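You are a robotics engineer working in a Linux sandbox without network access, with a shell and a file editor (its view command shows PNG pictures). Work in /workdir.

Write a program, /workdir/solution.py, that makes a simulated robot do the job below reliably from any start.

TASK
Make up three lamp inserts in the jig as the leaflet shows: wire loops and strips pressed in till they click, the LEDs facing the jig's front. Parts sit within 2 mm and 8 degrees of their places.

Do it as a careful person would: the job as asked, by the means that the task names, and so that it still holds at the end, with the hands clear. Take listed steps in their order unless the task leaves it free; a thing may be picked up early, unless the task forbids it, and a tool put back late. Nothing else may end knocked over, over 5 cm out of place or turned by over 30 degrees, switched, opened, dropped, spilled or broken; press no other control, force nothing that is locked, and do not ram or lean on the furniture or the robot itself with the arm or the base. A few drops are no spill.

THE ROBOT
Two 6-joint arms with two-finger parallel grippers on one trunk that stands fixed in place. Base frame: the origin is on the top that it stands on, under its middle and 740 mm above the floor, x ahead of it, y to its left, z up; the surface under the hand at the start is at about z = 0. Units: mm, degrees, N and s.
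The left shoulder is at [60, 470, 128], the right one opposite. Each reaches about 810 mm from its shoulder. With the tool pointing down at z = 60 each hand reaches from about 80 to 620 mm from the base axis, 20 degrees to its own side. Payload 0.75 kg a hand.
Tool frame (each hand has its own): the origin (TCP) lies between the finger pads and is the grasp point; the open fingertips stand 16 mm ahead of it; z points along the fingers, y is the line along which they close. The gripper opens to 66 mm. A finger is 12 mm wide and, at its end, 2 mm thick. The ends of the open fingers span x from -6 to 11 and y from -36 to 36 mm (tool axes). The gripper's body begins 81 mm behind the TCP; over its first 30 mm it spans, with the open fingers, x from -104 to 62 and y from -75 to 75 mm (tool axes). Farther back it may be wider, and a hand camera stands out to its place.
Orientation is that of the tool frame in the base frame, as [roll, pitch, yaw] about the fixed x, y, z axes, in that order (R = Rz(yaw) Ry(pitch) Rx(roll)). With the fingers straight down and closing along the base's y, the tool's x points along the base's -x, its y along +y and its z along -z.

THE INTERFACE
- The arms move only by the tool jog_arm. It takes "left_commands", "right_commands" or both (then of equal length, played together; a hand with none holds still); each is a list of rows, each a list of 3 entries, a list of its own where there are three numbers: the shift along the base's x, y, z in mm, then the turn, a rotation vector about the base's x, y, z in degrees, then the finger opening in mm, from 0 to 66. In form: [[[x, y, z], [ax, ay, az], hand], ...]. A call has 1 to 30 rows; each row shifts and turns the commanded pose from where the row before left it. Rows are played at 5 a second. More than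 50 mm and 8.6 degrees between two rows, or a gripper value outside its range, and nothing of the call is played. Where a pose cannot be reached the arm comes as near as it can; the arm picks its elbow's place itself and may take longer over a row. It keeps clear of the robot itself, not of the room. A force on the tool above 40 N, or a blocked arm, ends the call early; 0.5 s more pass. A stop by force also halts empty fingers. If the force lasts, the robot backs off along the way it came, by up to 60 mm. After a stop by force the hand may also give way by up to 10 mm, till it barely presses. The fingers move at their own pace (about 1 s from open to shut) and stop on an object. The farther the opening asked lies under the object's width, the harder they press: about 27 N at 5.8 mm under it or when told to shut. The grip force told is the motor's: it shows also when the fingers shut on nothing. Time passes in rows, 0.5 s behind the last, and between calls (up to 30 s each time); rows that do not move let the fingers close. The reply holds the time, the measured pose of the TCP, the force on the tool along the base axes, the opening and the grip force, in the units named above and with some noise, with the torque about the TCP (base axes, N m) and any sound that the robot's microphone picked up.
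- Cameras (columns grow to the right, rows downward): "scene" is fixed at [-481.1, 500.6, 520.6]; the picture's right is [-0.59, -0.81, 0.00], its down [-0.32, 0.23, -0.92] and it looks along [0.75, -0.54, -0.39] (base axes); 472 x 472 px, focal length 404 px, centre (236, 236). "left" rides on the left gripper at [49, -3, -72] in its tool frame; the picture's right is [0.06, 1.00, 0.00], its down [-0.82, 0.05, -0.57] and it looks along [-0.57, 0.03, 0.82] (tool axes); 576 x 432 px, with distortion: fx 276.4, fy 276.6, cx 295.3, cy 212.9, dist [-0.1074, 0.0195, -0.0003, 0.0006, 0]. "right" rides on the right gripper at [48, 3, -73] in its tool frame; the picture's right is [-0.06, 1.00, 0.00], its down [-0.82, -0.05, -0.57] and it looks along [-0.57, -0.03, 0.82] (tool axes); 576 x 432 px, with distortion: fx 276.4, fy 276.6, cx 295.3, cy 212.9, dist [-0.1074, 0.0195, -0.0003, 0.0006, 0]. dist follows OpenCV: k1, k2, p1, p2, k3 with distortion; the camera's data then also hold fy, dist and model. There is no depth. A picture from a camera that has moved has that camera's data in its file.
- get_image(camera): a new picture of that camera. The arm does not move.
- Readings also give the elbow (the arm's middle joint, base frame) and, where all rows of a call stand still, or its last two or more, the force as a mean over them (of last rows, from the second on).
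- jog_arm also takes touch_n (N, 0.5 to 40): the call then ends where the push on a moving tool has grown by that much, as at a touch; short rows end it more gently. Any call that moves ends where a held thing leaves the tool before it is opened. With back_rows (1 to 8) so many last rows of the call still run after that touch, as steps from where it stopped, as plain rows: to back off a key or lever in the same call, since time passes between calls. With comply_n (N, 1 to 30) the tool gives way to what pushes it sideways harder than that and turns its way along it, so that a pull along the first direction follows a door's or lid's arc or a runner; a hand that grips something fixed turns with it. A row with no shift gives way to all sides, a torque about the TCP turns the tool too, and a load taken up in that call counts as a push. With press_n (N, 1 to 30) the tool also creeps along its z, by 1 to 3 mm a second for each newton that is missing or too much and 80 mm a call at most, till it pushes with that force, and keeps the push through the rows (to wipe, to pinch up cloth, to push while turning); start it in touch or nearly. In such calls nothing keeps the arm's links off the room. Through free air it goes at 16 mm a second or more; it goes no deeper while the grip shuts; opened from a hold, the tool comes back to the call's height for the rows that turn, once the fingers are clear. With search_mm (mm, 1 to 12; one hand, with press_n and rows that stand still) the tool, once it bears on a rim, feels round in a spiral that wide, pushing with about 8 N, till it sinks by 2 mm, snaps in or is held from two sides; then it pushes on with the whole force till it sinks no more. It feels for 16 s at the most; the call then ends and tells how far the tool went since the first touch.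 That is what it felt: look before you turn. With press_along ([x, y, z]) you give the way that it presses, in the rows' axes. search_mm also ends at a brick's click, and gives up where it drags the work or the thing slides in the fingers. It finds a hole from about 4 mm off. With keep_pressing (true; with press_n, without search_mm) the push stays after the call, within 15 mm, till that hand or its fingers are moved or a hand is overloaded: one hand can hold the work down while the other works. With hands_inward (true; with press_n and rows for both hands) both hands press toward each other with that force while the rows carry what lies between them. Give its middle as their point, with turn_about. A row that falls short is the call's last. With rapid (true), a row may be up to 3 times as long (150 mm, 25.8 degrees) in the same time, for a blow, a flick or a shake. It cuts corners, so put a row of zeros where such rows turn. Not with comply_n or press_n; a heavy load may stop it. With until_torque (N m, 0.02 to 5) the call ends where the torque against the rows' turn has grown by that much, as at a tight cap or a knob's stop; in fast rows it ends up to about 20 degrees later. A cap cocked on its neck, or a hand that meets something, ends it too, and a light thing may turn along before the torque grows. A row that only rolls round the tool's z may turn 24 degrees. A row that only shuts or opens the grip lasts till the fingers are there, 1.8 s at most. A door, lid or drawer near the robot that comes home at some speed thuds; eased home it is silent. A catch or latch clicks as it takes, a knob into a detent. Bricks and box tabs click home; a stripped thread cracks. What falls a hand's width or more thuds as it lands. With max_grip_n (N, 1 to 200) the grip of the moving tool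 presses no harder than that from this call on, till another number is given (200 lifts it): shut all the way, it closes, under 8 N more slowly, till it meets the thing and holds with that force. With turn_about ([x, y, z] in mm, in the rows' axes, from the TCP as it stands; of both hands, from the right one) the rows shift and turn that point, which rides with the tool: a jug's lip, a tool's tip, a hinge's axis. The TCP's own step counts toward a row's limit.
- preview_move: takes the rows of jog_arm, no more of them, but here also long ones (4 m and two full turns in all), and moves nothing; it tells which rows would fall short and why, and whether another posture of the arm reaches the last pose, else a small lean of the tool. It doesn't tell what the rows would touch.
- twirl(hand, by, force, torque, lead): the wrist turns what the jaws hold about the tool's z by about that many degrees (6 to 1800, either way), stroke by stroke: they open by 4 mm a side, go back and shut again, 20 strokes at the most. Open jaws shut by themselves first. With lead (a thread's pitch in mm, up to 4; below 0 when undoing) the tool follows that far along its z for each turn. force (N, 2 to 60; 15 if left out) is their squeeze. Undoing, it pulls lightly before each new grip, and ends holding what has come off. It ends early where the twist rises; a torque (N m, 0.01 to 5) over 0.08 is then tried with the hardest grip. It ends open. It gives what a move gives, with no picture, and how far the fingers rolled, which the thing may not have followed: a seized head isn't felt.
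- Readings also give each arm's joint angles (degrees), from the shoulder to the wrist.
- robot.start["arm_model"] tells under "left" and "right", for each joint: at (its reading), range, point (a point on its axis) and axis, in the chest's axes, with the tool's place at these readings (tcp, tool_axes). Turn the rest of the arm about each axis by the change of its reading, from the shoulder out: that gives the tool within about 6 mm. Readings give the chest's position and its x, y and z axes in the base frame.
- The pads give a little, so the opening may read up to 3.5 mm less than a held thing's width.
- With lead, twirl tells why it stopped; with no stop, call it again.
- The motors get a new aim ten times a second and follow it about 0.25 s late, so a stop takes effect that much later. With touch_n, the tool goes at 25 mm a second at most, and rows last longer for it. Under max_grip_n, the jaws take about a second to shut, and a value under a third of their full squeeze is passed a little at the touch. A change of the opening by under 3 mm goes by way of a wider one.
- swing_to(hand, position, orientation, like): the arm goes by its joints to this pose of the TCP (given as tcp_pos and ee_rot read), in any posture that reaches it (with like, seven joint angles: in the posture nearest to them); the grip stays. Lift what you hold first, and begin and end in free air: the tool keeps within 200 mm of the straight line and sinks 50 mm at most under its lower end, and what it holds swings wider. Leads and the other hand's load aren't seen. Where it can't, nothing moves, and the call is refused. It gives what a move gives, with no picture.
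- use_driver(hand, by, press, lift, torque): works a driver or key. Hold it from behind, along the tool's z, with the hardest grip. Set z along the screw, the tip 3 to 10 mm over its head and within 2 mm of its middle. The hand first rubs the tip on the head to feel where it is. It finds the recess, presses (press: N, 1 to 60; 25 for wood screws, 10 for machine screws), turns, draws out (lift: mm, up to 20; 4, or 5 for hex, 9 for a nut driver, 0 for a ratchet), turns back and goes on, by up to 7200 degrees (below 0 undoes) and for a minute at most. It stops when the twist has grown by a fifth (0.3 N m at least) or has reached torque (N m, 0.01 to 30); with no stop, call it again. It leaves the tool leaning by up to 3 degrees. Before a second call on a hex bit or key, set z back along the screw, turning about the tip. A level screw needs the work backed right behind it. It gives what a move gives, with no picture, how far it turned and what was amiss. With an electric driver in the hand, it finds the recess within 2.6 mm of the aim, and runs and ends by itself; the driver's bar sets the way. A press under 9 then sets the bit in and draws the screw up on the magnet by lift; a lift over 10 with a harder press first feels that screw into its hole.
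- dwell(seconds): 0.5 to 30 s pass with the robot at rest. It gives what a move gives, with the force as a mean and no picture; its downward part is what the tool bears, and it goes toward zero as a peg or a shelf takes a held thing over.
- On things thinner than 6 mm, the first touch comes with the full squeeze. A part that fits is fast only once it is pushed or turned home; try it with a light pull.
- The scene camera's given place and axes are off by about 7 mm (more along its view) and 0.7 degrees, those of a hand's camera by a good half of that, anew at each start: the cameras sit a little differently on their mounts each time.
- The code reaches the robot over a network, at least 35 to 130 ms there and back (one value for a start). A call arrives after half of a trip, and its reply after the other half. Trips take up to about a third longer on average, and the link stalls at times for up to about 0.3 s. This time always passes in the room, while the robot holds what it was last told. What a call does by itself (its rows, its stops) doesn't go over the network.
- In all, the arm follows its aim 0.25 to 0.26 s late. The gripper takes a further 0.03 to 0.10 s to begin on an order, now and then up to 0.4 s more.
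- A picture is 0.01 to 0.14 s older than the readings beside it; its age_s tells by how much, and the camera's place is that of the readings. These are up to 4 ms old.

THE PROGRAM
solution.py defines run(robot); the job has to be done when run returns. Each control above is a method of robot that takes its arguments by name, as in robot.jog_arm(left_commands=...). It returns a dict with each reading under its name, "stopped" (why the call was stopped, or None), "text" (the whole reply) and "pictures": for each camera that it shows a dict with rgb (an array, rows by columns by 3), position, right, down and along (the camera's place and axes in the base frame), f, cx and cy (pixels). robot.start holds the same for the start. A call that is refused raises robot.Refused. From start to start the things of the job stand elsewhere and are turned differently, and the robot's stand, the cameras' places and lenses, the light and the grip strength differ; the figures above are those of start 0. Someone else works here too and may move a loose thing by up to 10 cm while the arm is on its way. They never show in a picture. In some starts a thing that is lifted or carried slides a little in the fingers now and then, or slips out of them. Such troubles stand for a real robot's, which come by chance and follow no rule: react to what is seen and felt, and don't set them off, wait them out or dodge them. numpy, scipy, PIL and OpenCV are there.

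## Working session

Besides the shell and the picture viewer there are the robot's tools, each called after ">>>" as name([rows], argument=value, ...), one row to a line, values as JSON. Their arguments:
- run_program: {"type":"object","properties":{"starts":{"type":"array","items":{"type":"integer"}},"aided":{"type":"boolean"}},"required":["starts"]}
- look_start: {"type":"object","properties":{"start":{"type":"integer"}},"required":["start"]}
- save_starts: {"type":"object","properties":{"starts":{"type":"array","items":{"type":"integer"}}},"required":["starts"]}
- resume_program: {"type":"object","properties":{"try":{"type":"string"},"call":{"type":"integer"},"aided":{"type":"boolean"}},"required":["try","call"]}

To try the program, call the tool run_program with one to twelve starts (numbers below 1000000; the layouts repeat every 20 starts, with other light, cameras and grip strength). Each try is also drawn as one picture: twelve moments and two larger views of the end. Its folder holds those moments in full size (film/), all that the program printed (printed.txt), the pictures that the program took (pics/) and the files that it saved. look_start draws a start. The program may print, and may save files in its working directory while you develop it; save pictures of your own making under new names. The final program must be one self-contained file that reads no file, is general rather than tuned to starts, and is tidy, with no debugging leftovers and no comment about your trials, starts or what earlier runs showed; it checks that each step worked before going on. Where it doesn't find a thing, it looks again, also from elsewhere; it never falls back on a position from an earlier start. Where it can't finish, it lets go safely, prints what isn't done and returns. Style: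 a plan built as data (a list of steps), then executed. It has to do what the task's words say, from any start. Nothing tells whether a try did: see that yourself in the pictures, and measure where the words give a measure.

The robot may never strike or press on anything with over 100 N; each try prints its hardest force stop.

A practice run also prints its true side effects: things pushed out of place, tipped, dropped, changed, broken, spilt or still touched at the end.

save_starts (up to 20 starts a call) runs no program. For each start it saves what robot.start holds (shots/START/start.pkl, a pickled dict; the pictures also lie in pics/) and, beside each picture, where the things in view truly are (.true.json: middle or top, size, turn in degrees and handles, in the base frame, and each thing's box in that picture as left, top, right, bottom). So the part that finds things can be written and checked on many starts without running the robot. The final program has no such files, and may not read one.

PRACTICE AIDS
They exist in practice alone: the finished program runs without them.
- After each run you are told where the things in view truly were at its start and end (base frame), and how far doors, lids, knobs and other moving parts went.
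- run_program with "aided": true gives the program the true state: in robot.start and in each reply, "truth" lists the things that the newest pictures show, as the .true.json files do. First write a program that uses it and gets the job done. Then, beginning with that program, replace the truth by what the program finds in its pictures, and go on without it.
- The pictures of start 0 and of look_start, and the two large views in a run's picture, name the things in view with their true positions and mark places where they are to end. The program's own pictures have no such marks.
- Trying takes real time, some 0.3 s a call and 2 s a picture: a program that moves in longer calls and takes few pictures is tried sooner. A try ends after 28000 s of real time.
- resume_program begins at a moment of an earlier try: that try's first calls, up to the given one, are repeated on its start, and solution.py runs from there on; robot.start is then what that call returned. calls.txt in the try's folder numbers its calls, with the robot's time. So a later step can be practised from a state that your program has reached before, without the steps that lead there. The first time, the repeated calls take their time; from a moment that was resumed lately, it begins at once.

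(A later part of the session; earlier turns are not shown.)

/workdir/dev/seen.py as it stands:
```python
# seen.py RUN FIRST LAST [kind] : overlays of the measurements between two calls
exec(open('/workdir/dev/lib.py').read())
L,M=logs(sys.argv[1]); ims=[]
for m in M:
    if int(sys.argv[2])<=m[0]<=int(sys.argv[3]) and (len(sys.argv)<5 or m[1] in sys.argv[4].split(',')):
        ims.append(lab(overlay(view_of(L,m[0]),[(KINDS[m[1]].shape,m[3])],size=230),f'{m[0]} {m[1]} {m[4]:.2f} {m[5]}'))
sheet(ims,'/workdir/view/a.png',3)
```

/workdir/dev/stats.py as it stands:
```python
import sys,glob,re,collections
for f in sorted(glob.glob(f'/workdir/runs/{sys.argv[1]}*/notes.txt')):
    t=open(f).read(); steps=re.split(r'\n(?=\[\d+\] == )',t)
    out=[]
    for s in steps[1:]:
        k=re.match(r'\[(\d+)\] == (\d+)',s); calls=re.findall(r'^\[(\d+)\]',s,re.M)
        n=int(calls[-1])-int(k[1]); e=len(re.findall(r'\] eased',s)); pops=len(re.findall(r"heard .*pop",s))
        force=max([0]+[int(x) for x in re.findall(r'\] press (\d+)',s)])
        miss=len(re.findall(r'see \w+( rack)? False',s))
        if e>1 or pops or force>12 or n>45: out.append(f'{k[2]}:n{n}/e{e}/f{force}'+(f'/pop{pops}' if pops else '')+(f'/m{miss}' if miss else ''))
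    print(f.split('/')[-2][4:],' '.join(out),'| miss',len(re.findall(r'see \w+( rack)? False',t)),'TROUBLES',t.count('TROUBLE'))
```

>>> run_program(starts=[212,213,214,215,216,217,218,219,220,221,222,223])

```text
start 212: the program ran to its end; ended at 475 s after 328 calls; force stops 0; side effects: none; picture: runs/062_start212/film.png
truly, at the start (base frame, mm): switch cap middle [427.0, 254.0, 11.0], turned 134.0 degrees; switch cap middle [-15.0, 329.0, 11.0], turned -173.0 degrees; light strip middle [317.0, 348.0, 156.0], turned -180.0 degrees; wire loop middle [241.0, -229.0, 24.0], turned -90.0 degrees; light strip middle [317.0, 290.0, 156.0], turned 180.0 degrees; light strip middle [317.0, 232.0, 156.0], turned 180.0 degrees; insert leaflet middle [483.0, -133.0, 133.0], turned -82.0 degrees; led stick middle [307.0, -532.0, 44.0], turned -90.0 degrees; battery middle [263.0, -532.0, 35.0], turned -90.0 degrees; led stick middle [307.0, -580.0, 44.0], turned -90.0 degrees; battery middle [263.0, -580.0, 35.0], turned -90.0 degrees; led stick middle [307.0, -628.0, 44.0], turned -90.0 degrees; white knob middle [170.0, -510.0, 8.0], turned -90.0 degrees; battery middle [263.0, -628.0, 35.0], turned -90.0 degrees; black knob middle [170.0, -570.0, 8.0], turned -90.0 degrees; red button middle [170.0, -630.0, 8.0], turned -90.0 degrees
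truly, at the end (base frame, mm): switch cap middle [216.0, 90.0, 23.0], turned 179.0 degrees; switch cap middle [217.0, 0.0, 23.0], turned 179.0 degrees; switch cap middle [216.0, -90.0, 23.0], turned -177.0 degrees; wire loop middle [231.0, -1.0, 28.0], turned -4.0 degrees; wire loop middle [207.0, 91.0, 28.0], turned 0.0 degrees; light strip middle [219.0, -90.0, 169.0], turned -178.0 degrees; wire loop middle [231.0, 90.0, 28.0], turned -1.0 degrees; wire loop middle [207.0, -90.0, 28.0], turned 2.0 degrees; light strip middle [219.0, 0.0, 169.0], turned 179.0 degrees; wire loop middle [231.0, -89.0, 28.0], turned 2.0 degrees; wire loop middle [207.0, 0.0, 28.0], turned -1.0 degrees; light strip middle [219.0, 90.0, 169.0], turned 179.0 degrees; led stick middle [307.0, -532.0, 44.0], turned -90.0 degrees; battery middle [263.0, -532.0, 35.0], turned -90.0 degrees; led stick middle [307.0, -580.0, 44.0], turned -90.0 degrees; battery middle [263.0, -580.0, 35.0], turned -90.0 degrees
All three inserts are made up.
calls 328 pics 97 wall 829 cpu 83

start 213: the program ran to its end; ended at 510 s after 367 calls; force stops 0; side effects: none; picture: runs/062_start213/film.png
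truly, at the start (base frame, mm): switch cap middle [428.0, 71.0, 11.0], turned -106.0 degrees; switch cap middle [215.0, 253.0, 11.0], turned 112.0 degrees; switch cap middle [144.0, 76.0, 11.0], turned 18.0 degrees; wire loop middle [289.0, -179.0, 24.0], turned -90.0 degrees; wire loop middle [289.0, -224.0, 24.0], turned -90.0 degrees; light strip middle [417.0, 398.0, 156.0], turned 180.0 degrees; wire loop middle [289.0, -269.0, 24.0], turned -90.0 degrees; wire loop middle [341.0, -179.0, 24.0], turned -90.0 degrees; light strip middle [417.0, 340.0, 156.0], turned 180.0 degrees; wire loop middle [341.0, -224.0, 24.0], turned -90.0 degrees; wire loop middle [341.0, -271.0, 24.0], turned -90.0 degrees; light strip middle [417.0, 282.0, 156.0], turned 180.0 degrees; insert leaflet middle [600.0, 47.0, 133.0], turned -93.0 degrees; led stick middle [407.0, -482.0, 44.0], turned -90.0 degrees; battery middle [363.0, -482.0, 35.0], turned -90.0 degrees; white knob middle [270.0, -460.0, 8.0], turned -90.0 degrees
truly, at the end (base frame, mm): switch cap middle [317.0, 50.0, 23.0], turned 179.0 degrees; switch cap middle [317.0, 140.0, 23.0], turned 178.0 degrees; switch cap middle [317.0, -40.0, 23.0], turned -180.0 degrees; wire loop middle [307.0, 50.0, 28.0], turned 1.0 degrees; wire loop middle [331.0, 140.0, 28.0], turned 2.0 degrees; light strip middle [319.0, -40.0, 169.0], turned -179.0 degrees; wire loop middle [331.0, 50.0, 28.0], turned -3.0 degrees; wire loop middle [307.0, -40.0, 28.0], turned 1.0 degrees; light strip middle [319.0, 50.0, 169.0], turned 180.0 degrees; wire loop middle [307.0, 140.0, 28.0], turned -2.0 degrees; wire loop middle [331.0, -40.0, 28.0], turned 1.0 degrees; light strip middle [319.0, 140.0, 169.0], turned 178.0 degrees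; led stick middle [407.0, -482.0, 44.0], turned -90.0 degrees; battery middle [363.0, -482.0, 35.0], turned -90.0 degrees; led stick middle [407.0, -530.0, 44.0], turned -90.0 degrees; battery middle [363.0, -530.0, 35.0], turned -90.0 degrees
All three inserts are made up.
calls 367 pics 99 wall 868 cpu 80

start 214: the program ran to its end; ended at 551 s after 389 calls; force stops 0; side effects: none; picture: runs/062_start214/film.png
truly, at the start (base frame, mm): switch cap middle [99.0, 11.0, 11.0], turned 110.0 degrees; switch cap middle [128.0, 176.0, 11.0], turned 56.0 degrees; wire loop middle [239.0, -179.0, 24.0], turned -90.0 degrees; wire loop middle [239.0, -224.0, 24.0], turned -90.0 degrees; light strip middle [363.0, 394.0, 156.0], turned -180.0 degrees; wire loop middle [239.0, -269.0, 24.0], turned -90.0 degrees; wire loop middle [291.0, -179.0, 24.0], turned -90.0 degrees; light strip middle [367.0, 340.0, 156.0], turned 180.0 degrees; wire loop middle [291.0, -224.0, 24.0], turned -90.0 degrees; wire loop middle [291.0, -271.0, 24.0], turned -90.0 degrees; light strip middle [367.0, 282.0, 156.0], turned 180.0 degrees; insert leaflet middle [498.0, -27.0, 133.0], turned -92.0 degrees; led stick middle [357.0, -482.0, 44.0], turned -90.0 degrees; led stick middle [357.0, -530.0, 44.0], turned -90.0 degrees
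truly, at the end (base frame, mm): switch cap middle [267.0, 50.0, 23.0], turned -179.0 degrees; switch cap middle [267.0, 140.0, 23.0], turned 179.0 degrees; switch cap middle [267.0, -40.0, 23.0], turned -177.0 degrees; wire loop middle [257.0, 50.0, 28.0], turned -1.0 degrees; wire loop middle [281.0, 140.0, 28.0], turned 0.0 degrees; light strip middle [269.0, -40.0, 169.0], turned -178.0 degrees; wire loop middle [281.0, 50.0, 28.0], turned 3.0 degrees; wire loop middle [257.0, -40.0, 28.0], turned 3.0 degrees; light strip middle [269.0, 50.0, 169.0], turned -179.0 degrees; wire loop middle [257.0, 140.0, 28.0], turned -1.0 degrees; wire loop middle [281.0, -39.0, 28.0], turned 3.0 degrees; light strip middle [269.0, 140.0, 169.0], turned 180.0 degrees; led stick middle [357.0, -482.0, 44.0], turned -90.0 degrees; battery middle [313.0, -482.0, 35.0], turned -90.0 degrees; led stick middle [357.0, -530.0, 44.0], turned -90.0 degrees; battery middle [313.0, -530.0, 35.0], turned -90.0 degrees
All three inserts are made up.
calls 389 pics 101 wall 937 cpu 89

start 215: the program ran to its end; ended at 536 s after 365 calls; force stops 0; side effects: none; picture: runs/062_start215/film.png
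truly, at the start (base frame, mm): switch cap middle [260.0, 236.0, 11.0], turned 89.0 degrees; switch cap middle [87.0, 107.0, 11.0], turned 49.0 degrees; switch cap middle [217.0, 384.0, 11.0], turned 96.0 degrees; wire loop middle [289.0, -229.0, 24.0], turned -90.0 degrees; wire loop middle [289.0, -274.0, 24.0], turned -90.0 degrees; light strip middle [417.0, 348.0, 156.0], turned 180.0 degrees; wire loop middle [289.0, -319.0, 24.0], turned -90.0 degrees; wire loop middle [341.0, -229.0, 24.0], turned -90.0 degrees; light strip middle [417.0, 290.0, 156.0], turned 180.0 degrees; wire loop middle [341.0, -274.0, 24.0], turned -90.0 degrees; wire loop middle [341.0, -321.0, 24.0], turned -90.0 degrees; light strip middle [417.0, 232.0, 156.0], turned 180.0 degrees; led stick middle [407.0, -532.0, 44.0], turned -90.0 degrees; battery middle [363.0, -532.0, 35.0], turned -90.0 degrees; insert leaflet middle [577.0, -131.0, 133.0], turned -78.0 degrees; led stick middle [407.0, -580.0, 44.0], turned -90.0 degrees
truly, at the end (base frame, mm): switch cap middle [317.0, 0.0, 23.0], turned 178.0 degrees; switch cap middle [316.0, -90.0, 23.0], turned -179.0 degrees; switch cap middle [317.0, 90.0, 23.0], turned -180.0 degrees; wire loop middle [331.0, -1.0, 28.0], turned 0.0 degrees; wire loop middle [331.0, 90.0, 28.0], turned -1.0 degrees; light strip middle [319.0, -90.0, 169.0], turned -179.0 degrees; wire loop middle [307.0, 90.0, 28.0], turned 1.0 degrees; wire loop middle [307.0, -90.0, 28.0], turned 0.0 degrees; light strip middle [319.0, 0.0, 169.0], turned 179.0 degrees; wire loop middle [331.0, -89.0, 28.0], turned 1.0 degrees; wire loop middle [307.0, 0.0, 28.0], turned -1.0 degrees; light strip middle [319.0, 90.0, 169.0], turned -180.0 degrees; led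 stick middle [407.0, -532.0, 44.0], turned -90.0 degrees; battery middle [363.0, -532.0, 35.0], turned -90.0 degrees; white knob middle [270.0, -510.0, 8.0], turned -90.0 degrees; led stick middle [407.0, -580.0, 44.0], turned -90.0 degrees
cap in the left ring: the cap isn't seen where it was
All three inserts are made up.
calls 365 pics 99 wall 893 cpu 83

start 216: the program ran to its end; ended at 504 s after 363 calls; force stops 0; side effects: none; picture: runs/062_start216/film.png
truly, at the start (base frame, mm): switch cap middle [410.0, 210.0, 11.0], turned -161.0 degrees; switch cap middle [211.0, 245.0, 11.0], turned -94.0 degrees; wire loop middle [289.0, -129.0, 24.0], turned -90.0 degrees; wire loop middle [289.0, -174.0, 24.0], turned -90.0 degrees; light strip middle [417.0, 448.0, 156.0], turned 180.0 degrees; wire loop middle [289.0, -219.0, 24.0], turned -90.0 degrees; wire loop middle [341.0, -129.0, 24.0], turned -90.0 degrees; light strip middle [417.0, 390.0, 156.0], turned 180.0 degrees; wire loop middle [341.0, -174.0, 24.0], turned -90.0 degrees; wire loop middle [341.0, -221.0, 24.0], turned -90.0 degrees; light strip middle [417.0, 332.0, 156.0], turned 180.0 degrees; insert leaflet middle [496.0, -60.0, 133.0], turned -94.0 degrees; led stick middle [407.0, -432.0, 44.0], turned -90.0 degrees; battery middle [363.0, -432.0, 35.0], turned -90.0 degrees; white knob middle [270.0, -410.0, 8.0], turned -90.0 degrees; led stick middle [407.0, -480.0, 44.0], turned -90.0 degrees
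truly, at the end (base frame, mm): switch cap middle [316.0, 100.0, 23.0], turned 179.0 degrees; switch cap middle [317.0, 10.0, 23.0], turned 179.0 degrees; switch cap middle [316.0, 190.0, 23.0], turned 179.0 degrees; wire loop middle [331.0, 10.0, 28.0], turned 1.0 degrees; wire loop middle [331.0, 190.0, 28.0], turned -1.0 degrees; light strip middle [319.0, 10.0, 169.0], turned 180.0 degrees; wire loop middle [331.0, 100.0, 28.0], turned -2.0 degrees; wire loop middle [307.0, 11.0, 28.0], turned -1.0 degrees; light strip middle [319.0, 100.0, 169.0], turned -180.0 degrees; wire loop middle [307.0, 191.0, 28.0], turned -1.0 degrees; wire loop middle [307.0, 100.0, 28.0], turned 0.0 degrees; light strip middle [319.0, 190.0, 169.0], turned 179.0 degrees; led stick middle [407.0, -432.0, 44.0], turned -90.0 degrees; battery middle [363.0, -432.0, 35.0], turned -90.0 degrees; led stick middle [407.0, -480.0, 44.0], turned -90.0 degrees; battery middle [363.0, -480.0, 35.0], turned -90.0 degrees
All three inserts are made up.
calls 363 pics 101 wall 880 cpu 83

start 217: the program ran to its end; ended at 510 s after 360 calls; force stops 0; side effects: none; picture: runs/062_start217/film.png
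truly, at the start (base frame, mm): switch cap middle [195.0, 293.0, 11.0], turned -56.0 degrees; switch cap middle [130.0, 75.0, 11.0], turned 155.0 degrees; switch cap middle [96.0, 341.0, 11.0], turned -10.0 degrees; wire loop middle [239.0, -179.0, 24.0], turned -90.0 degrees; wire loop middle [239.0, -224.0, 24.0], turned -90.0 degrees; light strip middle [367.0, 398.0, 156.0], turned 180.0 degrees; wire loop middle [239.0, -269.0, 24.0], turned -90.0 degrees; wire loop middle [291.0, -179.0, 24.0], turned -90.0 degrees; light strip middle [367.0, 340.0, 156.0], turned 180.0 degrees; wire loop middle [291.0, -224.0, 24.0], turned -90.0 degrees; wire loop middle [291.0, -271.0, 24.0], turned -90.0 degrees; light strip middle [367.0, 282.0, 156.0], turned 180.0 degrees; insert leaflet middle [467.0, 17.0, 133.0], turned -95.0 degrees; led stick middle [357.0, -482.0, 44.0], turned -90.0 degrees; battery middle [313.0, -482.0, 35.0], turned -90.0 degrees; white knob middle [220.0, -460.0, 8.0], turned -90.0 degrees
truly, at the end (base frame, mm): switch cap middle [267.0, -40.0, 23.0], turned -180.0 degrees; switch cap middle [267.0, 140.0, 23.0], turned -180.0 degrees; switch cap middle [266.0, 50.0, 23.0], turned 179.0 degrees; wire loop middle [257.0, 51.0, 28.0], turned -1.0 degrees; wire loop middle [281.0, 140.0, 28.0], turned -3.0 degrees; light strip middle [269.0, -40.0, 169.0], turned -178.0 degrees; wire loop middle [281.0, 50.0, 28.0], turned 0.0 degrees; wire loop middle [257.0, -40.0, 28.0], turned 2.0 degrees; light strip middle [269.0, 50.0, 169.0], turned 178.0 degrees; wire loop middle [257.0, 140.0, 28.0], turned -1.0 degrees; wire loop middle [281.0, -40.0, 28.0], turned 2.0 degrees; light strip middle [269.0, 140.0, 169.0], turned -180.0 degrees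; led stick middle [357.0, -482.0, 44.0], turned -90.0 degrees; battery middle [313.0, -482.0, 35.0], turned -90.0 degrees; led stick middle [357.0, -530.0, 44.0], turned -90.0 degrees; battery middle [313.0, -530.0, 35.0], turned -90.0 degrees
All three inserts are made up.
calls 360 pics 99 wall 886 cpu 83

start 218: the program ran to its end; ended at 494 s after 353 calls; force stops 0; side effects: none; picture: runs/062_start218/film.png
truly, at the start (base frame, mm): switch cap middle [375.0, 24.0, 11.0], turned -68.0 degrees; switch cap middle [128.0, 201.0, 11.0], turned -79.0 degrees; switch cap middle [69.0, 108.0, 11.0], turned 10.0 degrees; wire loop middle [239.0, -229.0, 24.0], turned -90.0 degrees; light strip middle [367.0, 348.0, 156.0], turned 180.0 degrees; wire loop middle [291.0, -229.0, 24.0], turned -90.0 degrees; light strip middle [367.0, 290.0, 156.0], turned 180.0 degrees; wire loop middle [291.0, -274.0, 24.0], turned -90.0 degrees; wire loop middle [291.0, -321.0, 24.0], turned -90.0 degrees; light strip middle [367.0, 232.0, 156.0], turned 180.0 degrees; led stick middle [357.0, -532.0, 44.0], turned -90.0 degrees; battery middle [313.0, -532.0, 35.0], turned -90.0 degrees; led stick middle [357.0, -580.0, 44.0], turned -90.0 degrees; battery middle [313.0, -580.0, 35.0], turned -90.0 degrees; led stick middle [357.0, -628.0, 44.0], turned -90.0 degrees; battery middle [313.0, -628.0, 35.0], turned -90.0 degrees
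truly, at the end (base frame, mm): switch cap middle [267.0, 0.0, 23.0], turned -179.0 degrees; switch cap middle [267.0, 90.0, 23.0], turned 180.0 degrees; switch cap middle [267.0, -90.0, 23.0], turned -180.0 degrees; wire loop middle [281.0, 0.0, 28.0], turned 2.0 degrees; wire loop middle [257.0, 90.0, 28.0], turned -1.0 degrees; light strip middle [269.0, -90.0, 169.0], turned 179.0 degrees; wire loop middle [281.0, 90.0, 28.0], turned -1.0 degrees; wire loop middle [257.0, -90.0, 28.0], turned -1.0 degrees; light strip middle [269.0, 0.0, 169.0], turned -179.0 degrees; wire loop middle [281.0, -90.0, 28.0], turned 2.0 degrees; wire loop middle [257.0, 0.0, 28.0], turned 0.0 degrees; light strip middle [269.0, 90.0, 169.0], turned -180.0 degrees; led stick middle [357.0, -532.0, 44.0], turned -90.0 degrees; battery middle [313.0, -532.0, 35.0], turned -90.0 degrees; led stick middle [357.0, -580.0, 44.0], turned -90.0 degrees; battery middle [313.0, -580.0, 35.0], turned -90.0 degrees
All three inserts are made up.
calls 353 pics 99 wall 854 cpu 79

start 219: the program ran to its end; ended at 844 s after 540 calls; force stops 0; side effects: none; picture: runs/062_start219/film.png
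truly, at the start (base frame, mm): switch cap middle [180.0, 257.0, 11.0], turned 104.0 degrees; switch cap middle [296.0, 370.0, 11.0], turned -103.0 degrees; switch cap middle [213.0, 420.0, 11.0], turned -174.0 degrees; wire loop middle [289.0, -79.0, 24.0], turned -90.0 degrees; wire loop middle [289.0, -124.0, 24.0], turned -90.0 degrees; light strip middle [417.0, 498.0, 156.0], turned 180.0 degrees; wire loop middle [289.0, -169.0, 24.0], turned -90.0 degrees; wire loop middle [341.0, -79.0, 24.0], turned -90.0 degrees; light strip middle [417.0, 440.0, 156.0], turned 180.0 degrees; wire loop middle [341.0, -124.0, 24.0], turned -90.0 degrees; wire loop middle [341.0, -171.0, 24.0], turned -90.0 degrees; light strip middle [417.0, 382.0, 156.0], turned 180.0 degrees; insert leaflet middle [544.0, 81.0, 133.0], turned -100.0 degrees; led stick middle [407.0, -382.0, 44.0], turned -90.0 degrees; battery middle [363.0, -382.0, 35.0], turned -90.0 degrees; white knob middle [270.0, -360.0, 8.0], turned -90.0 degrees
truly, at the end (base frame, mm): switch cap middle [316.0, 60.0, 23.0], turned 178.0 degrees; switch cap middle [223.0, 310.0, 20.0], turned 120.0 degrees; switch cap middle [317.0, 150.0, 23.0], turned 180.0 degrees; wire loop middle [225.0, 295.0, 22.0], turned -60.0 degrees; wire loop middle [331.0, 150.0, 28.0], turned -1.0 degrees; light strip middle [319.0, 60.0, 169.0], turned 178.0 degrees; wire loop middle [331.0, 60.0, 28.0], turned 3.0 degrees; wire loop middle [214.0, 315.0, 18.0], turned -60.0 degrees; light strip middle [319.0, 150.0, 169.0], turned -179.0 degrees; wire loop middle [307.0, 150.0, 28.0], turned -1.0 degrees; wire loop middle [307.0, 60.0, 28.0], turned -3.0 degrees; light strip middle [99.0, 234.0, 13.0], turned 120.0 degrees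; led stick middle [407.0, -382.0, 44.0], turned -90.0 degrees; led stick middle [407.0, -430.0, 44.0], turned -90.0 degrees; battery middle [363.0, -382.0, 35.0], turned -90.0 degrees; battery middle [363.0, -430.0, 35.0], turned -90.0 degrees
strip in the left ring: the strip isn't seen well in the hand
strip in the left ring: something is in the left hand's way
putting back: the strip isn't seen where it was
strip in the left ring: no strip is found
strip in the left ring: no strip is found
Not done: strip in the left ring
calls 540 pics 163 wall 1459 cpu 154

start 220: the program ran to its end; ended at 555 s after 361 calls; force stops 0; side effects: none; picture: runs/062_start220/film.png
truly, at the start (base frame, mm): switch cap middle [193.0, 202.0, 11.0], turned -19.0 degrees; switch cap middle [97.0, 8.0, 11.0], turned 22.0 degrees; switch cap middle [232.0, 391.0, 11.0], turned -173.0 degrees; wire loop middle [239.0, -229.0, 24.0], turned -90.0 degrees; wire loop middle [239.0, -274.0, 24.0], turned -90.0 degrees; light strip middle [367.0, 348.0, 156.0], turned 180.0 degrees; wire loop middle [239.0, -319.0, 24.0], turned -90.0 degrees; wire loop middle [291.0, -229.0, 24.0], turned -90.0 degrees; light strip middle [367.0, 290.0, 156.0], turned 180.0 degrees; wire loop middle [291.0, -274.0, 24.0], turned -90.0 degrees; wire loop middle [291.0, -321.0, 24.0], turned -90.0 degrees; light strip middle [367.0, 232.0, 156.0], turned 180.0 degrees; led stick middle [357.0, -532.0, 44.0], turned -90.0 degrees; battery middle [313.0, -532.0, 35.0], turned -90.0 degrees; led stick middle [357.0, -580.0, 44.0], turned -90.0 degrees; battery middle [313.0, -580.0, 35.0], turned -90.0 degrees
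truly, at the end (base frame, mm): switch cap middle [267.0, -90.0, 23.0], turned -180.0 degrees; switch cap middle [267.0, 0.0, 23.0], turned -179.0 degrees; switch cap middle [267.0, 90.0, 23.0], turned 178.0 degrees; wire loop middle [281.0, 0.0, 28.0], turned 2.0 degrees; wire loop middle [257.0, 90.0, 28.0], turned -3.0 degrees; light strip middle [269.0, -90.0, 169.0], turned -179.0 degrees; wire loop middle [281.0, 90.0, 28.0], turned -2.0 degrees; wire loop middle [257.0, -90.0, 28.0], turned -3.0 degrees; light strip middle [269.0, 0.0, 169.0], turned -178.0 degrees; wire loop middle [281.0, -90.0, 28.0], turned 3.0 degrees; wire loop middle [257.0, 0.0, 28.0], turned 1.0 degrees; light strip middle [269.0, 90.0, 169.0], turned 179.0 degrees; led stick middle [357.0, -532.0, 44.0], turned -90.0 degrees; battery middle [313.0, -532.0, 35.0], turned -90.0 degrees; led stick middle [357.0, -580.0, 44.0], turned -90.0 degrees; battery middle [313.0, -580.0, 35.0], turned -90.0 degrees
cap in the middle ring: the cap isn't seen where it was
All three inserts are made up.
calls 361 pics 99 wall 937 cpu 95

start 221: the program ran to its end; ended at 499 s after 347 calls; force stops 0; side effects: none; picture: runs/062_start221/film.png
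truly, at the start (base frame, mm): switch cap middle [329.0, 74.0, 11.0], turned -2.0 degrees; switch cap middle [93.0, -14.0, 11.0], turned 83.0 degrees; switch cap middle [230.0, 325.0, 11.0], turned 64.0 degrees; wire loop middle [189.0, -179.0, 24.0], turned -90.0 degrees; wire loop middle [189.0, -224.0, 24.0], turned -90.0 degrees; light strip middle [315.0, 398.0, 156.0], turned -180.0 degrees; wire loop middle [189.0, -269.0, 24.0], turned -90.0 degrees; wire loop middle [241.0, -179.0, 24.0], turned -90.0 degrees; light strip middle [317.0, 340.0, 156.0], turned 180.0 degrees; wire loop middle [241.0, -224.0, 24.0], turned -90.0 degrees; wire loop middle [241.0, -271.0, 24.0], turned -90.0 degrees; light strip middle [317.0, 282.0, 156.0], turned 180.0 degrees; insert leaflet middle [485.0, -47.0, 133.0], turned -94.0 degrees; led stick middle [307.0, -482.0, 44.0], turned -90.0 degrees; battery middle [263.0, -482.0, 35.0], turned -90.0 degrees; led stick middle [307.0, -530.0, 44.0], turned -90.0 degrees
truly, at the end (base frame, mm): switch cap middle [217.0, -40.0, 23.0], turned 180.0 degrees; switch cap middle [217.0, 140.0, 23.0], turned 178.0 degrees; switch cap middle [217.0, 50.0, 23.0], turned -180.0 degrees; wire loop middle [208.0, 50.0, 28.0], turned 0.0 degrees; wire loop middle [231.0, 139.0, 28.0], turned 0.0 degrees; light strip middle [219.0, -40.0, 169.0], turned -179.0 degrees; wire loop middle [232.0, 50.0, 28.0], turned 1.0 degrees; wire loop middle [207.0, -40.0, 28.0], turned 1.0 degrees; light strip middle [220.0, 50.0, 169.0], turned 179.0 degrees; wire loop middle [207.0, 140.0, 28.0], turned -1.0 degrees; wire loop middle [231.0, -40.0, 28.0], turned -1.0 degrees; light strip middle [219.0, 140.0, 169.0], turned 178.0 degrees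; led stick middle [307.0, -482.0, 44.0], turned -90.0 degrees; battery middle [263.0, -482.0, 35.0], turned -90.0 degrees; led stick middle [307.0, -530.0, 44.0], turned -90.0 degrees; battery middle [263.0, -530.0, 35.0], turned -90.0 degrees
All three inserts are made up.
calls 347 pics 97 wall 847 cpu 82

start 222: the program ran to its end; ended at 612 s after 430 calls; force stops 0; side effects: none; picture: runs/062_start222/film.png
truly, at the start (base frame, mm): switch cap middle [397.0, 291.0, 11.0], turned 128.0 degrees; switch cap middle [99.0, 306.0, 11.0], turned -38.0 degrees; switch cap middle [92.0, 127.0, 11.0], turned 89.0 degrees; wire loop middle [189.0, -179.0, 24.0], turned -90.0 degrees; wire loop middle [189.0, -224.0, 24.0], turned -90.0 degrees; light strip middle [317.0, 398.0, 156.0], turned 180.0 degrees; wire loop middle [189.0, -269.0, 24.0], turned -90.0 degrees; wire loop middle [241.0, -179.0, 24.0], turned -90.0 degrees; light strip middle [317.0, 340.0, 156.0], turned 180.0 degrees; wire loop middle [241.0, -224.0, 24.0], turned -90.0 degrees; wire loop middle [241.0, -271.0, 24.0], turned -90.0 degrees; light strip middle [317.0, 282.0, 156.0], turned 180.0 degrees; insert leaflet middle [466.0, -102.0, 133.0], turned -81.0 degrees; led stick middle [307.0, -482.0, 44.0], turned -90.0 degrees; battery middle [263.0, -482.0, 35.0], turned -90.0 degrees; led stick middle [307.0, -530.0, 44.0], turned -90.0 degrees
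truly, at the end (base frame, mm): switch cap middle [216.0, 50.0, 23.0], turned -180.0 degrees; switch cap middle [217.0, 140.0, 23.0], turned 179.0 degrees; switch cap middle [217.0, -40.0, 23.0], turned 180.0 degrees; wire loop middle [207.0, 50.0, 28.0], turned 0.0 degrees; wire loop middle [231.0, 140.0, 28.0], turned 0.0 degrees; light strip middle [219.0, -40.0, 169.0], turned 179.0 degrees; wire loop middle [231.0, 50.0, 28.0], turned -1.0 degrees; wire loop middle [207.0, -40.0, 28.0], turned 0.0 degrees; light strip middle [219.0, 50.0, 169.0], turned 180.0 degrees; wire loop middle [207.0, 141.0, 28.0], turned -1.0 degrees; wire loop middle [231.0, -40.0, 28.0], turned 1.0 degrees; light strip middle [219.0, 140.0, 169.0], turned 179.0 degrees; led stick middle [307.0, -482.0, 44.0], turned -90.0 degrees; battery middle [263.0, -482.0, 35.0], turned -90.0 degrees; led stick middle [307.0, -530.0, 44.0], turned -90.0 degrees; battery middle [263.0, -530.0, 35.0], turned -90.0 degrees
strip in the right ring: the strip isn't seen well in the hand
All three inserts are made up.
calls 430 pics 116 wall 1098 cpu 107

start 223: the program ran to its end; ended at 504 s after 365 calls; force stops 0; side effects: none; picture: runs/062_start223/film.png
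truly, at the start (base frame, mm): switch cap middle [165.0, 75.0, 11.0], turned -120.0 degrees; switch cap middle [156.0, 170.0, 11.0], turned 171.0 degrees; switch cap middle [182.0, 258.0, 11.0], turned -70.0 degrees; wire loop middle [239.0, -229.0, 24.0], turned -90.0 degrees; wire loop middle [239.0, -274.0, 24.0], turned -90.0 degrees; light strip middle [367.0, 348.0, 156.0], turned 180.0 degrees; wire loop middle [239.0, -319.0, 24.0], turned -90.0 degrees; wire loop middle [291.0, -229.0, 24.0], turned -90.0 degrees; light strip middle [367.0, 290.0, 156.0], turned 180.0 degrees; wire loop middle [291.0, -274.0, 24.0], turned -90.0 degrees; wire loop middle [291.0, -321.0, 24.0], turned -90.0 degrees; light strip middle [367.0, 232.0, 156.0], turned 180.0 degrees; led stick middle [357.0, -532.0, 44.0], turned -90.0 degrees; battery middle [313.0, -532.0, 35.0], turned -90.0 degrees; led stick middle [357.0, -580.0, 44.0], turned -90.0 degrees; battery middle [313.0, -580.0, 35.0], turned -90.0 degrees
truly, at the end (base frame, mm): switch cap middle [267.0, -90.0, 23.0], turned 177.0 degrees; switch cap middle [266.0, 90.0, 23.0], turned 179.0 degrees; switch cap middle [267.0, 0.0, 23.0], turned 179.0 degrees; wire loop middle [281.0, -1.0, 28.0], turned -3.0 degrees; wire loop middle [257.0, 91.0, 28.0], turned 2.0 degrees; light strip middle [269.0, -90.0, 169.0], turned 177.0 degrees; wire loop middle [281.0, 90.0, 28.0], turned -3.0 degrees; wire loop middle [257.0, -90.0, 28.0], turned -2.0 degrees; light strip middle [269.0, 0.0, 169.0], turned -180.0 degrees; wire loop middle [281.0, -91.0, 28.0], turned -2.0 degrees; wire loop middle [257.0, 0.0, 28.0], turned 1.0 degrees; light strip middle [269.0, 90.0, 169.0], turned 180.0 degrees; led stick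 middle [357.0, -532.0, 44.0], turned -90.0 degrees; battery middle [313.0, -532.0, 35.0], turned -90.0 degrees; led stick middle [357.0, -580.0, 44.0], turned -90.0 degrees; battery middle [313.0, -580.0, 35.0], turned -90.0 degrees
All three inserts are made up.
calls 365 pics 101 wall 850 cpu 84
```

```bash
cd /workdir; python3 dev/stats.py 062; n=$(grep -n "== 12" runs/062_start219/notes.txt | head -1 | cut -d: -f1); tail -n +$n runs/062_start219/notes.txt | grep -v " dq \|   step\|heard None None\|see jig" | sed 's/ noise.*//' | cut -c1-170 | head -130
```

```text
start212  | miss 2 TROUBLES 0
start213 2:n35/e2/f6 | miss 6 TROUBLES 0
start214 3:n47/e2/f3 | miss 3 TROUBLES 0
start215  | miss 4 TROUBLES 1
start216  | miss 4 TROUBLES 0
start217  | miss 5 TROUBLES 0
start218  | miss 6 TROUBLES 0
start219 5:n53/e3/f9 12:n65/e3/f6/pop1/m8 12:n47/e1/f0/m14 | miss 95 TROUBLES 5
start220  | miss 4 TROUBLES 1
start221 7:n27/e2/f6/pop1 | miss 2 TROUBLES 0
start222 3:n77/e4/f6 | miss 12 TROUBLES 1
start223 7:n38/e2/f6 | miss 6 TROUBLES 0
[344] == 12 strip in the left ring wall 786
[344] chosen strip 0.42 left [414.66 383.34  11.93] 1.80 0.16
[346]   see strip rack True 0.70 inn [ 1.17  0.29 -1.75  0.04 -0.85  0.37] prior [1.46 1.74 1.34 0.38 0.35 0.44]
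[346]   see strip True 0.67 inn [-1.3  -0.21 -0.58 -0.12 -0.57 -3.21] prior [0.9  0.57 0.62 1.62 1.03 2.02]
[348]   see strip rack True 0.81 inn [ 1.39  4.47  1.73  1.72  0.01 -0.23] prior [2.17 1.84 1.67 0.48 0.51 0.44]
[348]   see strip True 0.84 inn [ 1.09  0.83 -0.64 -1.13 -1.09  0.04] prior [0.62 1.14 1.09 1.05 0.9  1.53]
[349]    settled [ 0.63  0.22  0.84  0.   -0.03  0.1 ] 0
[350]   see strip rack True 0.84 inn [-0.01  2.5   2.04  1.26  0.2  -0.13] prior [0.46 1.07 1.11 0.33 0.31 0.33]
[350]   see strip True 0.86 inn [ 0.56  0.6  -0.23 -1.43 -0.65 -0.29] prior [0.36 0.94 1.   0.92 0.61 1.5 ]
[352]    settled [-0.6   0.1  -0.13  0.34  0.19 -0.09] 1
[353] shut 0.70 22.80 [ 0.07 -0.55  0.02  0.18  0.33 -0.13]
[354] vantage 195.00 17.66 29.07 60.00 0.00 12.00 [30.] [ 87.43  54.41  45.1  -60.31  57.15  81.63]
[357]   see strip True 0.70 inn [-0.07 -1.26  0.91 -1.   -0.08 -0.07] prior [0.67 2.8  1.19 2.5  0.64 0.64]
[357]   see cap True 0.84 inn [-0.16 -1.07 -0.83  0.2   0.23  0.32] prior [0.56 0.89 0.75 0.79 0.78 1.23]
[358]   see cap True 0.71 inn [ 1.24  0.3   1.01 -0.57  0.19  0.45] prior [0.69 0.42 0.6  0.58 0.55 0.69]
[358]   see strip True 0.78 inn [ 0.72  3.12  0.83  1.03 -0.12  1.31] prior [0.66 2.16 1.37 1.91 0.4  0.67]
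[358] doubt True True [0.68 0.68 0.67 0.93 0.49 0.8 ] pinch [-0.68  0.02  0.3  -0.09 -0.74  0.05]
[360]    settled [-1.13  0.27 -2.05  0.04  0.76  0.22] 1
[361]   see strip True 0.88 inn [ 0.01 -1.27 -1.38  0.37 -0.12 -0.2 ] prior [0.2  1.19 0.77 1.15 0.25 0.61]
[361]   see cap True 0.92 inn [ 0.24 -0.59 -0.   -0.15  0.05 -0.02] prior [0.98 0.88 0.91 0.47 0.46 0.55]
[362]   see cap True 0.67 inn [ 0.86  0.63  0.97 -0.24  0.03  0.24] prior [0.62 0.38 0.55 0.45 0.43 0.51]
[362]   see strip True 0.61 inn [0.79 2.24 1.32 0.13 0.02 1.  ] prior [0.64 1.09 0.79 1.07 0.38 0.64]
[362] doubt True True [0.42 0.45 0.46 0.71 0.46 0.74] pinch [-1.33  0.03  0.72 -0.09 -1.04  0.06]
[363]    settled [ 0.34 -0.24 -0.47 -0.16 -0.    0.09] 1
[364]   see strip True 0.82 inn [ 0.06 -1.6   3.03 -2.65 -0.22 -0.22] prior [0.16 1.11 0.74 1.01 0.21 0.58]
[364]   see cap True 0.88 inn [-0.16 -0.06  0.73 -0.02 -0.05  0.21] prior [0.46 0.61 0.56 0.41 0.42 0.48]
[365]   see cap True 0.65 inn [ 1.03  0.63  0.84 -0.13  0.1   0.29] prior [0.61 0.37 0.54 0.38 0.37 0.42]
[365]   see strip True 0.59 inn [ 0.72  0.73  0.78 -0.17  0.03  0.7 ] prior [0.58 0.96 0.67 0.94 0.37 0.63]
[365] doubt True True [0.33 0.43 0.45 0.65 0.42 0.7 ] pinch [-1.8   0.04  0.73 -0.09 -0.81  0.05]
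[365]    settled [ 0.43 -0.28 -0.5  -0.4  -0.06  0.15] 0
[366] press 0 [ 1.34 -0.59 -5.48 -0.58 -0.84 -0.16] False [-1.4, 0.2, 3.3]
[367] press 0 [ 0.55 -0.07 -4.43 -0.41 -0.71 -0.17] False [0.2, 0.9, 3.9]
[368] press 0 [ 1.08  0.04 -2.82 -0.41 -1.16 -0.29] False [-1.8, 1.6, 2.0]
[369] press 0 [ 0.05  0.65 -1.47 -0.25 -1.07 -0.3 ] False [-1.1, 0.2, 3.3]
[370] heard snap None
[370] press 0 [ 0.26  0.48 -0.48 -0.22 -1.24 -0.36] True [-4.0, 2.4, 3.5]
[371] press 3 [ 0.26 -0.07  0.03 -0.4  -1.03 -0.11] True [-1.3, -0.3, 9.1]
[372] eased [ 0.53 -0.23 -0.11 -0.62 -1.09  0.13] True [1.0, -1.7, 4.1]
[373] heard pop None
[375]   see strip True 0.86 inn [ 0.21 15.34  0.2   8.75 -0.49  0.19] prior [0.64 6.81 3.07 6.03 0.63 0.83]
[375]   see cap True 0.84 inn [ 1.37  0.32 -0.01  0.16  0.02  0.2 ] prior [0.43 0.52 0.55 0.37 0.38 0.41]
[376]   see cap True 0.68 inn [ 0.49  0.2   0.82 -0.05 -0.37  0.58] prior [0.6  0.37 0.54 0.31 0.32 0.35]
[376]   see strip True 0.50 inn [  0.49 -10.1   11.65  -9.02  -0.06   0.92] prior [0.58 2.66 3.04 2.73 0.4  0.83]
[376] doubt True True [0.32 0.52 0.8  0.83 0.4  0.85] pinch [-10.31   0.04  -4.05   0.15  -1.47  -0.28]
[376] press 0 [  0.02   0.55 -10.62   0.17  -1.44   0.27] False [-1.7, -0.9, 0.3]
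[377] press 0 [ -0.61   0.61 -10.27   0.58  -1.06   0.68] False [-3.3, 0.5, 5.8]
[378] press 3 [ -0.31   0.07 -10.22   0.34  -0.92   1.12] False [-1.5, -2.2, 8.9]
[379] press 6 [-0.03 -2.21 -9.97 -0.62 -0.04  2.33] False [2.4, -3.6, 14.7]
[380] eased [ -0.08  -2.66 -10.23  -0.86  -0.05   2.21] False [2.2, -2.1, 2.0]
[381]   see strip True 0.84 inn [-0.3   4.73  1.    1.54  0.04 -0.03] prior [0.28 2.35 1.34 2.16 0.33 0.81]
[381]   see cap True 0.84 inn [-0.   -0.77  0.02  0.81 -0.08 -0.79] prior [1.35 0.9  1.03 0.36 0.4  0.42]
[382]   see cap True 0.65 inn [ 1.08  0.1   1.18  0.02  0.12 -0.38] prior [0.6  0.37 0.54 0.28 0.3  0.31]
[382]   see strip True 0.45 inn [0.27 0.61 0.76 0.7  0.1  0.78] prior [0.55 1.87 1.35 1.77 0.4  0.84]
[382] doubt True True [0.31 0.51 0.76 0.77 0.38 0.84] pinch [-10.73   0.06  -4.05   0.16  -3.16  -0.1 ]
[384]    settled [ 0.25 -0.43 -1.76 -0.67 -1.21  1.25] 1
[385]   see strip True 0.70 inn [ 0.22  1.32  1.57 -0.33 -0.49 -0.06] prior [0.18 1.11 0.91 1.09 0.26 0.78]
[385]   see cap True 0.83 inn [-0.13  0.13  3.04  0.11 -0.9  -0.34] prior [0.47 0.5  0.48 0.27 0.31 0.33]
[386]   see cap True 0.68 inn [ 0.31  0.45  2.91 -0.56 -0.19 -0.38] prior [0.59 0.37 0.54 0.25 0.28 0.29]
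[386]   see strip True 0.34 inn [ 0.06  0.44  0.6  -0.06  0.07  0.59] prior [0.54 1.01 0.91 1.03 0.38 0.79]
[386] doubt True True [0.29 0.49 0.6  0.67 0.34 0.78] pinch [-11.37   0.07  -4.07   0.22  -3.43  -0.2 ]
[388]    settled [ 0.08  0.09  0.34 -0.48 -1.11  1.17] 2
[389] press 0 [-1.43  1.45 -9.55  0.14 -1.32  0.59] False [-4.8, 1.5, 10.1]
[390] press 0 [-1.47  1.76 -9.69  0.26 -1.34  0.73] False [-4.2, 2.1, 5.9]
[391] press 3 [-0.32 -0.3  -9.18 -0.35 -0.69  1.73] False [1.5, -2.1, 4.4]
[392] press 6 [-0.85 -2.82 -8.86 -1.28 -0.06  2.47] False [-3.9, -3.2, 14.3]
[393] eased [-0.86 -2.84 -9.11 -1.49  0.06  2.8 ] False [0.4, -1.8, 3.8]
[394]   see strip True 0.77 inn [ 0.11 -2.41 -0.89 -1.8  -0.35  0.32] prior [0.25 2.34 1.2  2.1  0.3  0.76]
[394]   see cap True 0.78 inn [-0.33 -0.64 -1.81  0.42 -0.14 -1.08] prior [1.35 0.9  1.02 0.3  0.37 0.38]
[395]   see cap True 0.62 inn [ 1.    0.61 -0.56  0.19  0.26 -0.59] prior [0.59 0.36 0.53 0.24 0.26 0.27]
[395]   see strip True 0.44 inn [0.26 2.75 1.14 2.89 0.13 0.79] prior [0.55 1.87 1.23 1.72 0.4  0.81]
[395] doubt True True [0.31 0.5  0.67 0.74 0.36 0.79] pinch [-11.88   0.08  -4.61   0.21  -5.24  -0.26]
[396] vantage 235.00 27.50 43.86 50.00 0.00 12.00 [30.] [ 82.62  36.93  65.52 -43.26  43.02  60.88]
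[399]   see strip True 0.78 inn [ 0.12 -0.51 -0.03 -0.8  -0.39 -0.23] prior [0.27 2.35 1.25 2.13 0.31 0.76]
[399]   see cap False 0.27 inn [0.34 0.09 0.41 0.23 0.21 0.5 ] prior [0.47 0.62 0.49 0.55 0.57 1.03]
[399]   see cap False 0.32 inn [ 0.59 -0.1   1.13  4.72  1.1   1.78] prior [3.16 2.13 2.57 3.07 3.09 6.11]
[400]   see cap False 0.69 inn [-1.16  0.64 -3.19  0.43  0.45  1.83] prior [0.68 0.48 0.69 0.56 0.57 1.04]
[400]   see cap False 0.70 inn [-1.96  1.37 -2.66  1.44  1.24 13.1 ] prior [3.32 3.1  4.06 3.09 3.09 6.1 ]
[400]   see strip True 0.79 inn [ 0.99 -1.91  0.01 -1.04  0.02  0.65] prior [0.88 1.88 1.44 1.71 0.4  0.79]
[400] doubt True False [1.24 1.19 1.11 1.35 0.62 1.26] pinch [-11.57   0.09  -4.96   0.3   -3.86  -0.34]
[401]   see strip True 0.78 inn [ -0.2   12.28 -10.06   9.36  -0.09  -0.14] prior [0.49 5.19 2.44 4.64 0.5  0.85]
[401]   see cap False 0.20 inn [-0.17  0.36 -0.09  0.36  0.49 -0.84] prior [0.6  1.16 0.75 0.58 0.67 1.07]
[401]   see cap False 0.26 inn [-0.25 -1.11  0.78  2.52  2.57 -2.47] prior [3.19 2.35 2.64 3.08 3.11 6.11]
[402]   see cap False 0.67 inn [-1.64  0.21 -3.03  0.    0.54  1.49] prior [0.83 0.52 0.81 0.58 0.62 1.06]
[402]   see cap False 0.69 inn [-2.73  2.5  -2.21  1.02  1.1   6.01] prior [3.36 3.11 4.09 3.1  3.09 6.11]
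[402]   see strip True 0.75 inn [ 1.76 -5.26  1.18 -5.99 -0.45  1.71] prior [1.16 2.43 2.67 2.24 0.56 0.94]
[402] doubt True False [1.3  1.42 1.39 1.66 0.71 1.35] pinch [-12.19   0.13  -4.45   0.37  -7.68  -0.37]
[402] TROUBLE the strip isn't seen well in the hand
[403] vantage 240.00 14.63 45.28 50.00 0.00 25.00 [30.] [ 85.39  46.76  44.01 -38.02  53.7   53.51]
[405] regain 0.70 0.12 [-0.   26.57 62.52 66.02  0.   -0.01]
[405] vantage 240.00 14.65 45.27 50.00 0.00 25.00 [30.] [ 85.39  46.77  44.   -38.02  53.7   53.51]
[407] regain 0.70 0.21 [ 0.   15.56 67.34 66.    0.   -0.  ]
[407] vantage 420.00 18.32 104.83 30.00 0.00 38.00 [30.] [ 45.69  36.24  41.81  25.53  85.97 -57.5 ]
[409] regain 0.70 0.14 [   0.05 -215.8   -20.11  -70.01   -0.02    0.  ]
[409] == 12 strip in the left ring wall 995
[409] vantage 195.00 41.59 29.01 60.00 180.00 12.00 [30.] [ 88.01  54.79  46.32 -61.3   56.87 -96.37]
[412]   see strip True 0.84 inn [ 0.01  0.78  4.8  -0.87 -0.23 -0.01] prior [0.42 4.32 2.3  3.93 0.45 0.9 ]
[412]   see cap False 0.20 inn [-1.98  0.41  1.29  0.4  -0.62 -2.26] prior [0.64 1.18 0.84 0.77 0.85 1.47]
[412]   see cap False 0.30 inn [ 9.08  2.03 -0.05  0.71 -3.71 13.95] prior [3.18 2.38 2.66 3.12 3.15 6.2 ]
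[413]   see cap False 0.74 inn [-0.92  2.25 -1.82 -0.35  0.11  1.22] prior [0.85 0.65 1.19 0.79 0.83 1.46]
[413]   see cap False 0.73 inn [-0.43  2.91 -1.96 -1.47  0.7  12.43] prior [3.2  2.87 4.03 3.14 3.14 6.19]
[413]   see strip True 0.63 inn [ 2.6   0.2   0.63 -2.   -0.08  2.94] prior [1.13 2.65 2.61 2.51 0.62 0.94]
[413] doubt True False [1.6  1.24 1.56 1.38 0.88 1.67] pinch [-12.05   0.15  -3.11   0.13  -5.79  -0.61]
[414]   see strip True 0.81 inn [-0.12 -0.97  0.06 -1.25 -0.07 -0.26] prior [0.5  5.22 2.72 4.62 0.52 0.93]
[414]   see cap False 0.21 inn [-1.18  0.18  0.57  0.64 -0.08 -0.88] prior [0.65 1.24 0.88 0.78 0.86 1.47]
[414]   see cap False 0.29 inn [ 9.63  1.69 -1.28 -2.9  -4.43 15.3 ] prior [3.18 2.41 2.67 3.12 3.16 6.2 ]
[415]   see cap False 0.75 inn [-0.66  1.99 -1.75 -0.35  0.01  1.4 ] prior [0.9  0.67 1.26 0.8  0.89 1.46]
[415]   see cap False 0.75 inn [ 0.71  0.39 -1.3  -2.32  4.31 17.32] prior [3.21 2.87 4.05 3.14 3.16 6.19]
[415]   see strip True 0.65 inn [1.83 1.58 0.88 0.15 0.18 2.47] prior [1.17 2.77 3.   2.57 0.71 0.99]
[415] doubt True False [1.63 1.27 1.68 1.42 0.9  1.68] pinch [-11.71   0.19  -2.83  -0.18  -5.1   -0.67]
[420]    settled [-1.5   2.48 -4.53  0.92 -0.31 -0.03] 4
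[421]   see strip True 0.84 inn [-0.9   1.07  1.71 -1.33  0.87 -0.3 ] prior [0.2  1.62 1.73 1.46 0.29 0.86]
[421]   see cap True 0.79 inn [-4.11  1.1   6.2   0.58  1.85  0.08] prior [1.22 1.22 1.37 0.77 0.87 1.47]
[422]   see cap True 0.30 inn [ 0.69 -0.52 -0.    0.35  0.09 -0.11] prior [0.92 0.69 1.27 0.55 0.68 0.66]
[422]   see strip True 0.35 inn [ 0.06  2.01  1.39  0.29 -0.    0.27] prior [0.79 1.24 1.42 1.32 0.62 0.9 ]
[422] doubt True True [0.35 0.65 0.97 0.98 0.51 1.  ] pinch [-16.56   0.21  -3.64  -0.09  -4.99  -0.07]
[425] TROUBLE something is in the left hand's way
[426] vantage 240.00 13.97 28.84 50.00 0.00 25.00 [30.] [ 89.85  47.24  46.44 -47.04  64.84  72.45]
[428] regain 0.70 0.18 [ 0.01 10.42 70.99 66.82  0.   -0.01]
[428] vantage 240.00 13.98 43.77 50.00 0.00 25.00 [30.] [ 84.39  32.6   72.84 -46.46  42.11  65.8 ]
[430] regain 0.70 0.16 [  -0.07 -256.01  -64.84  -67.57    0.01   -0.01]
[430] vantage 350.00 14.63 103.53 50.00 0.00 25.00 [30.] [ 41.28  27.85  75.29  51.37  61.55 -83.27]
[432] regain 0.70 0.11 [ -0.02 -13.38   7.7    3.6   -0.     0.01]
[434]   see strip True 0.69 inn [ 0.86 -1.58  0.37 -0.58 -1.22 -0.02] prior [0.41 4.16 2.09 3.71 0.44 0.91]
[434]   see strip rack False 0.02 inn [ 0.99 -0.79  0.05  0.01 -0.13 -0.2 ] prior [1.44 1.83 1.73 0.29 0.42 0.32]
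[434]   see strip rack False 0.02 inn [ 1.36  0.54 -1.24  0.11 -0.16  0.16] prior [2.93 2.79 2.53 0.51 0.65 0.56]
[434] doubt True False [1.32 3.08 2.62 2.5  0.5  0.96] pinch [-16.44   0.2   -3.63   0.19  -4.7   -0.71]
[435]   see strip True 0.70 inn [ 0.26 -2.86  0.94 -1.64 -0.6  -0.27] prior [0.5  5.65 3.05 5.12 0.52 1.01]
[435]   see strip rack False 0.06 inn [ 2.18 -0.49  0.67  0.03 -0.27 -0.34] prior [1.61 1.97 1.93 0.32 0.43 0.35]
[435]   see strip rack False 0.06 inn [ 2.5   0.49 -0.15  0.07 -0.41  0.14] prior [3.04 2.9  2.67 0.53 0.65 0.57]
[435] doubt True False [1.53 3.39 3.56 2.97 0.52 1.05] pinch [-16.05   0.23  -4.09   0.31  -3.27  -0.91]
```

```bash
cd /workdir; python3 dev/seen.py 062_start219 364 386 strip; grep -n "heard pop" runs/0[3-6]*/notes.txt | cut -c1-80
```

```text
runs/032_start73/notes.txt:776:[350] heard pop None
runs/036_start103/notes.txt:420:[142] heard pop None
runs/036_start107/notes.txt:932:[306] heard pop None
runs/037_start134/notes.txt:1019:[337] heard pop None
runs/038_start144/notes.txt:715:[234] heard pop None
runs/062_start219/notes.txt:1123:[373] heard pop None
runs/062_start221/notes.txt:524:[181] heard pop None
```

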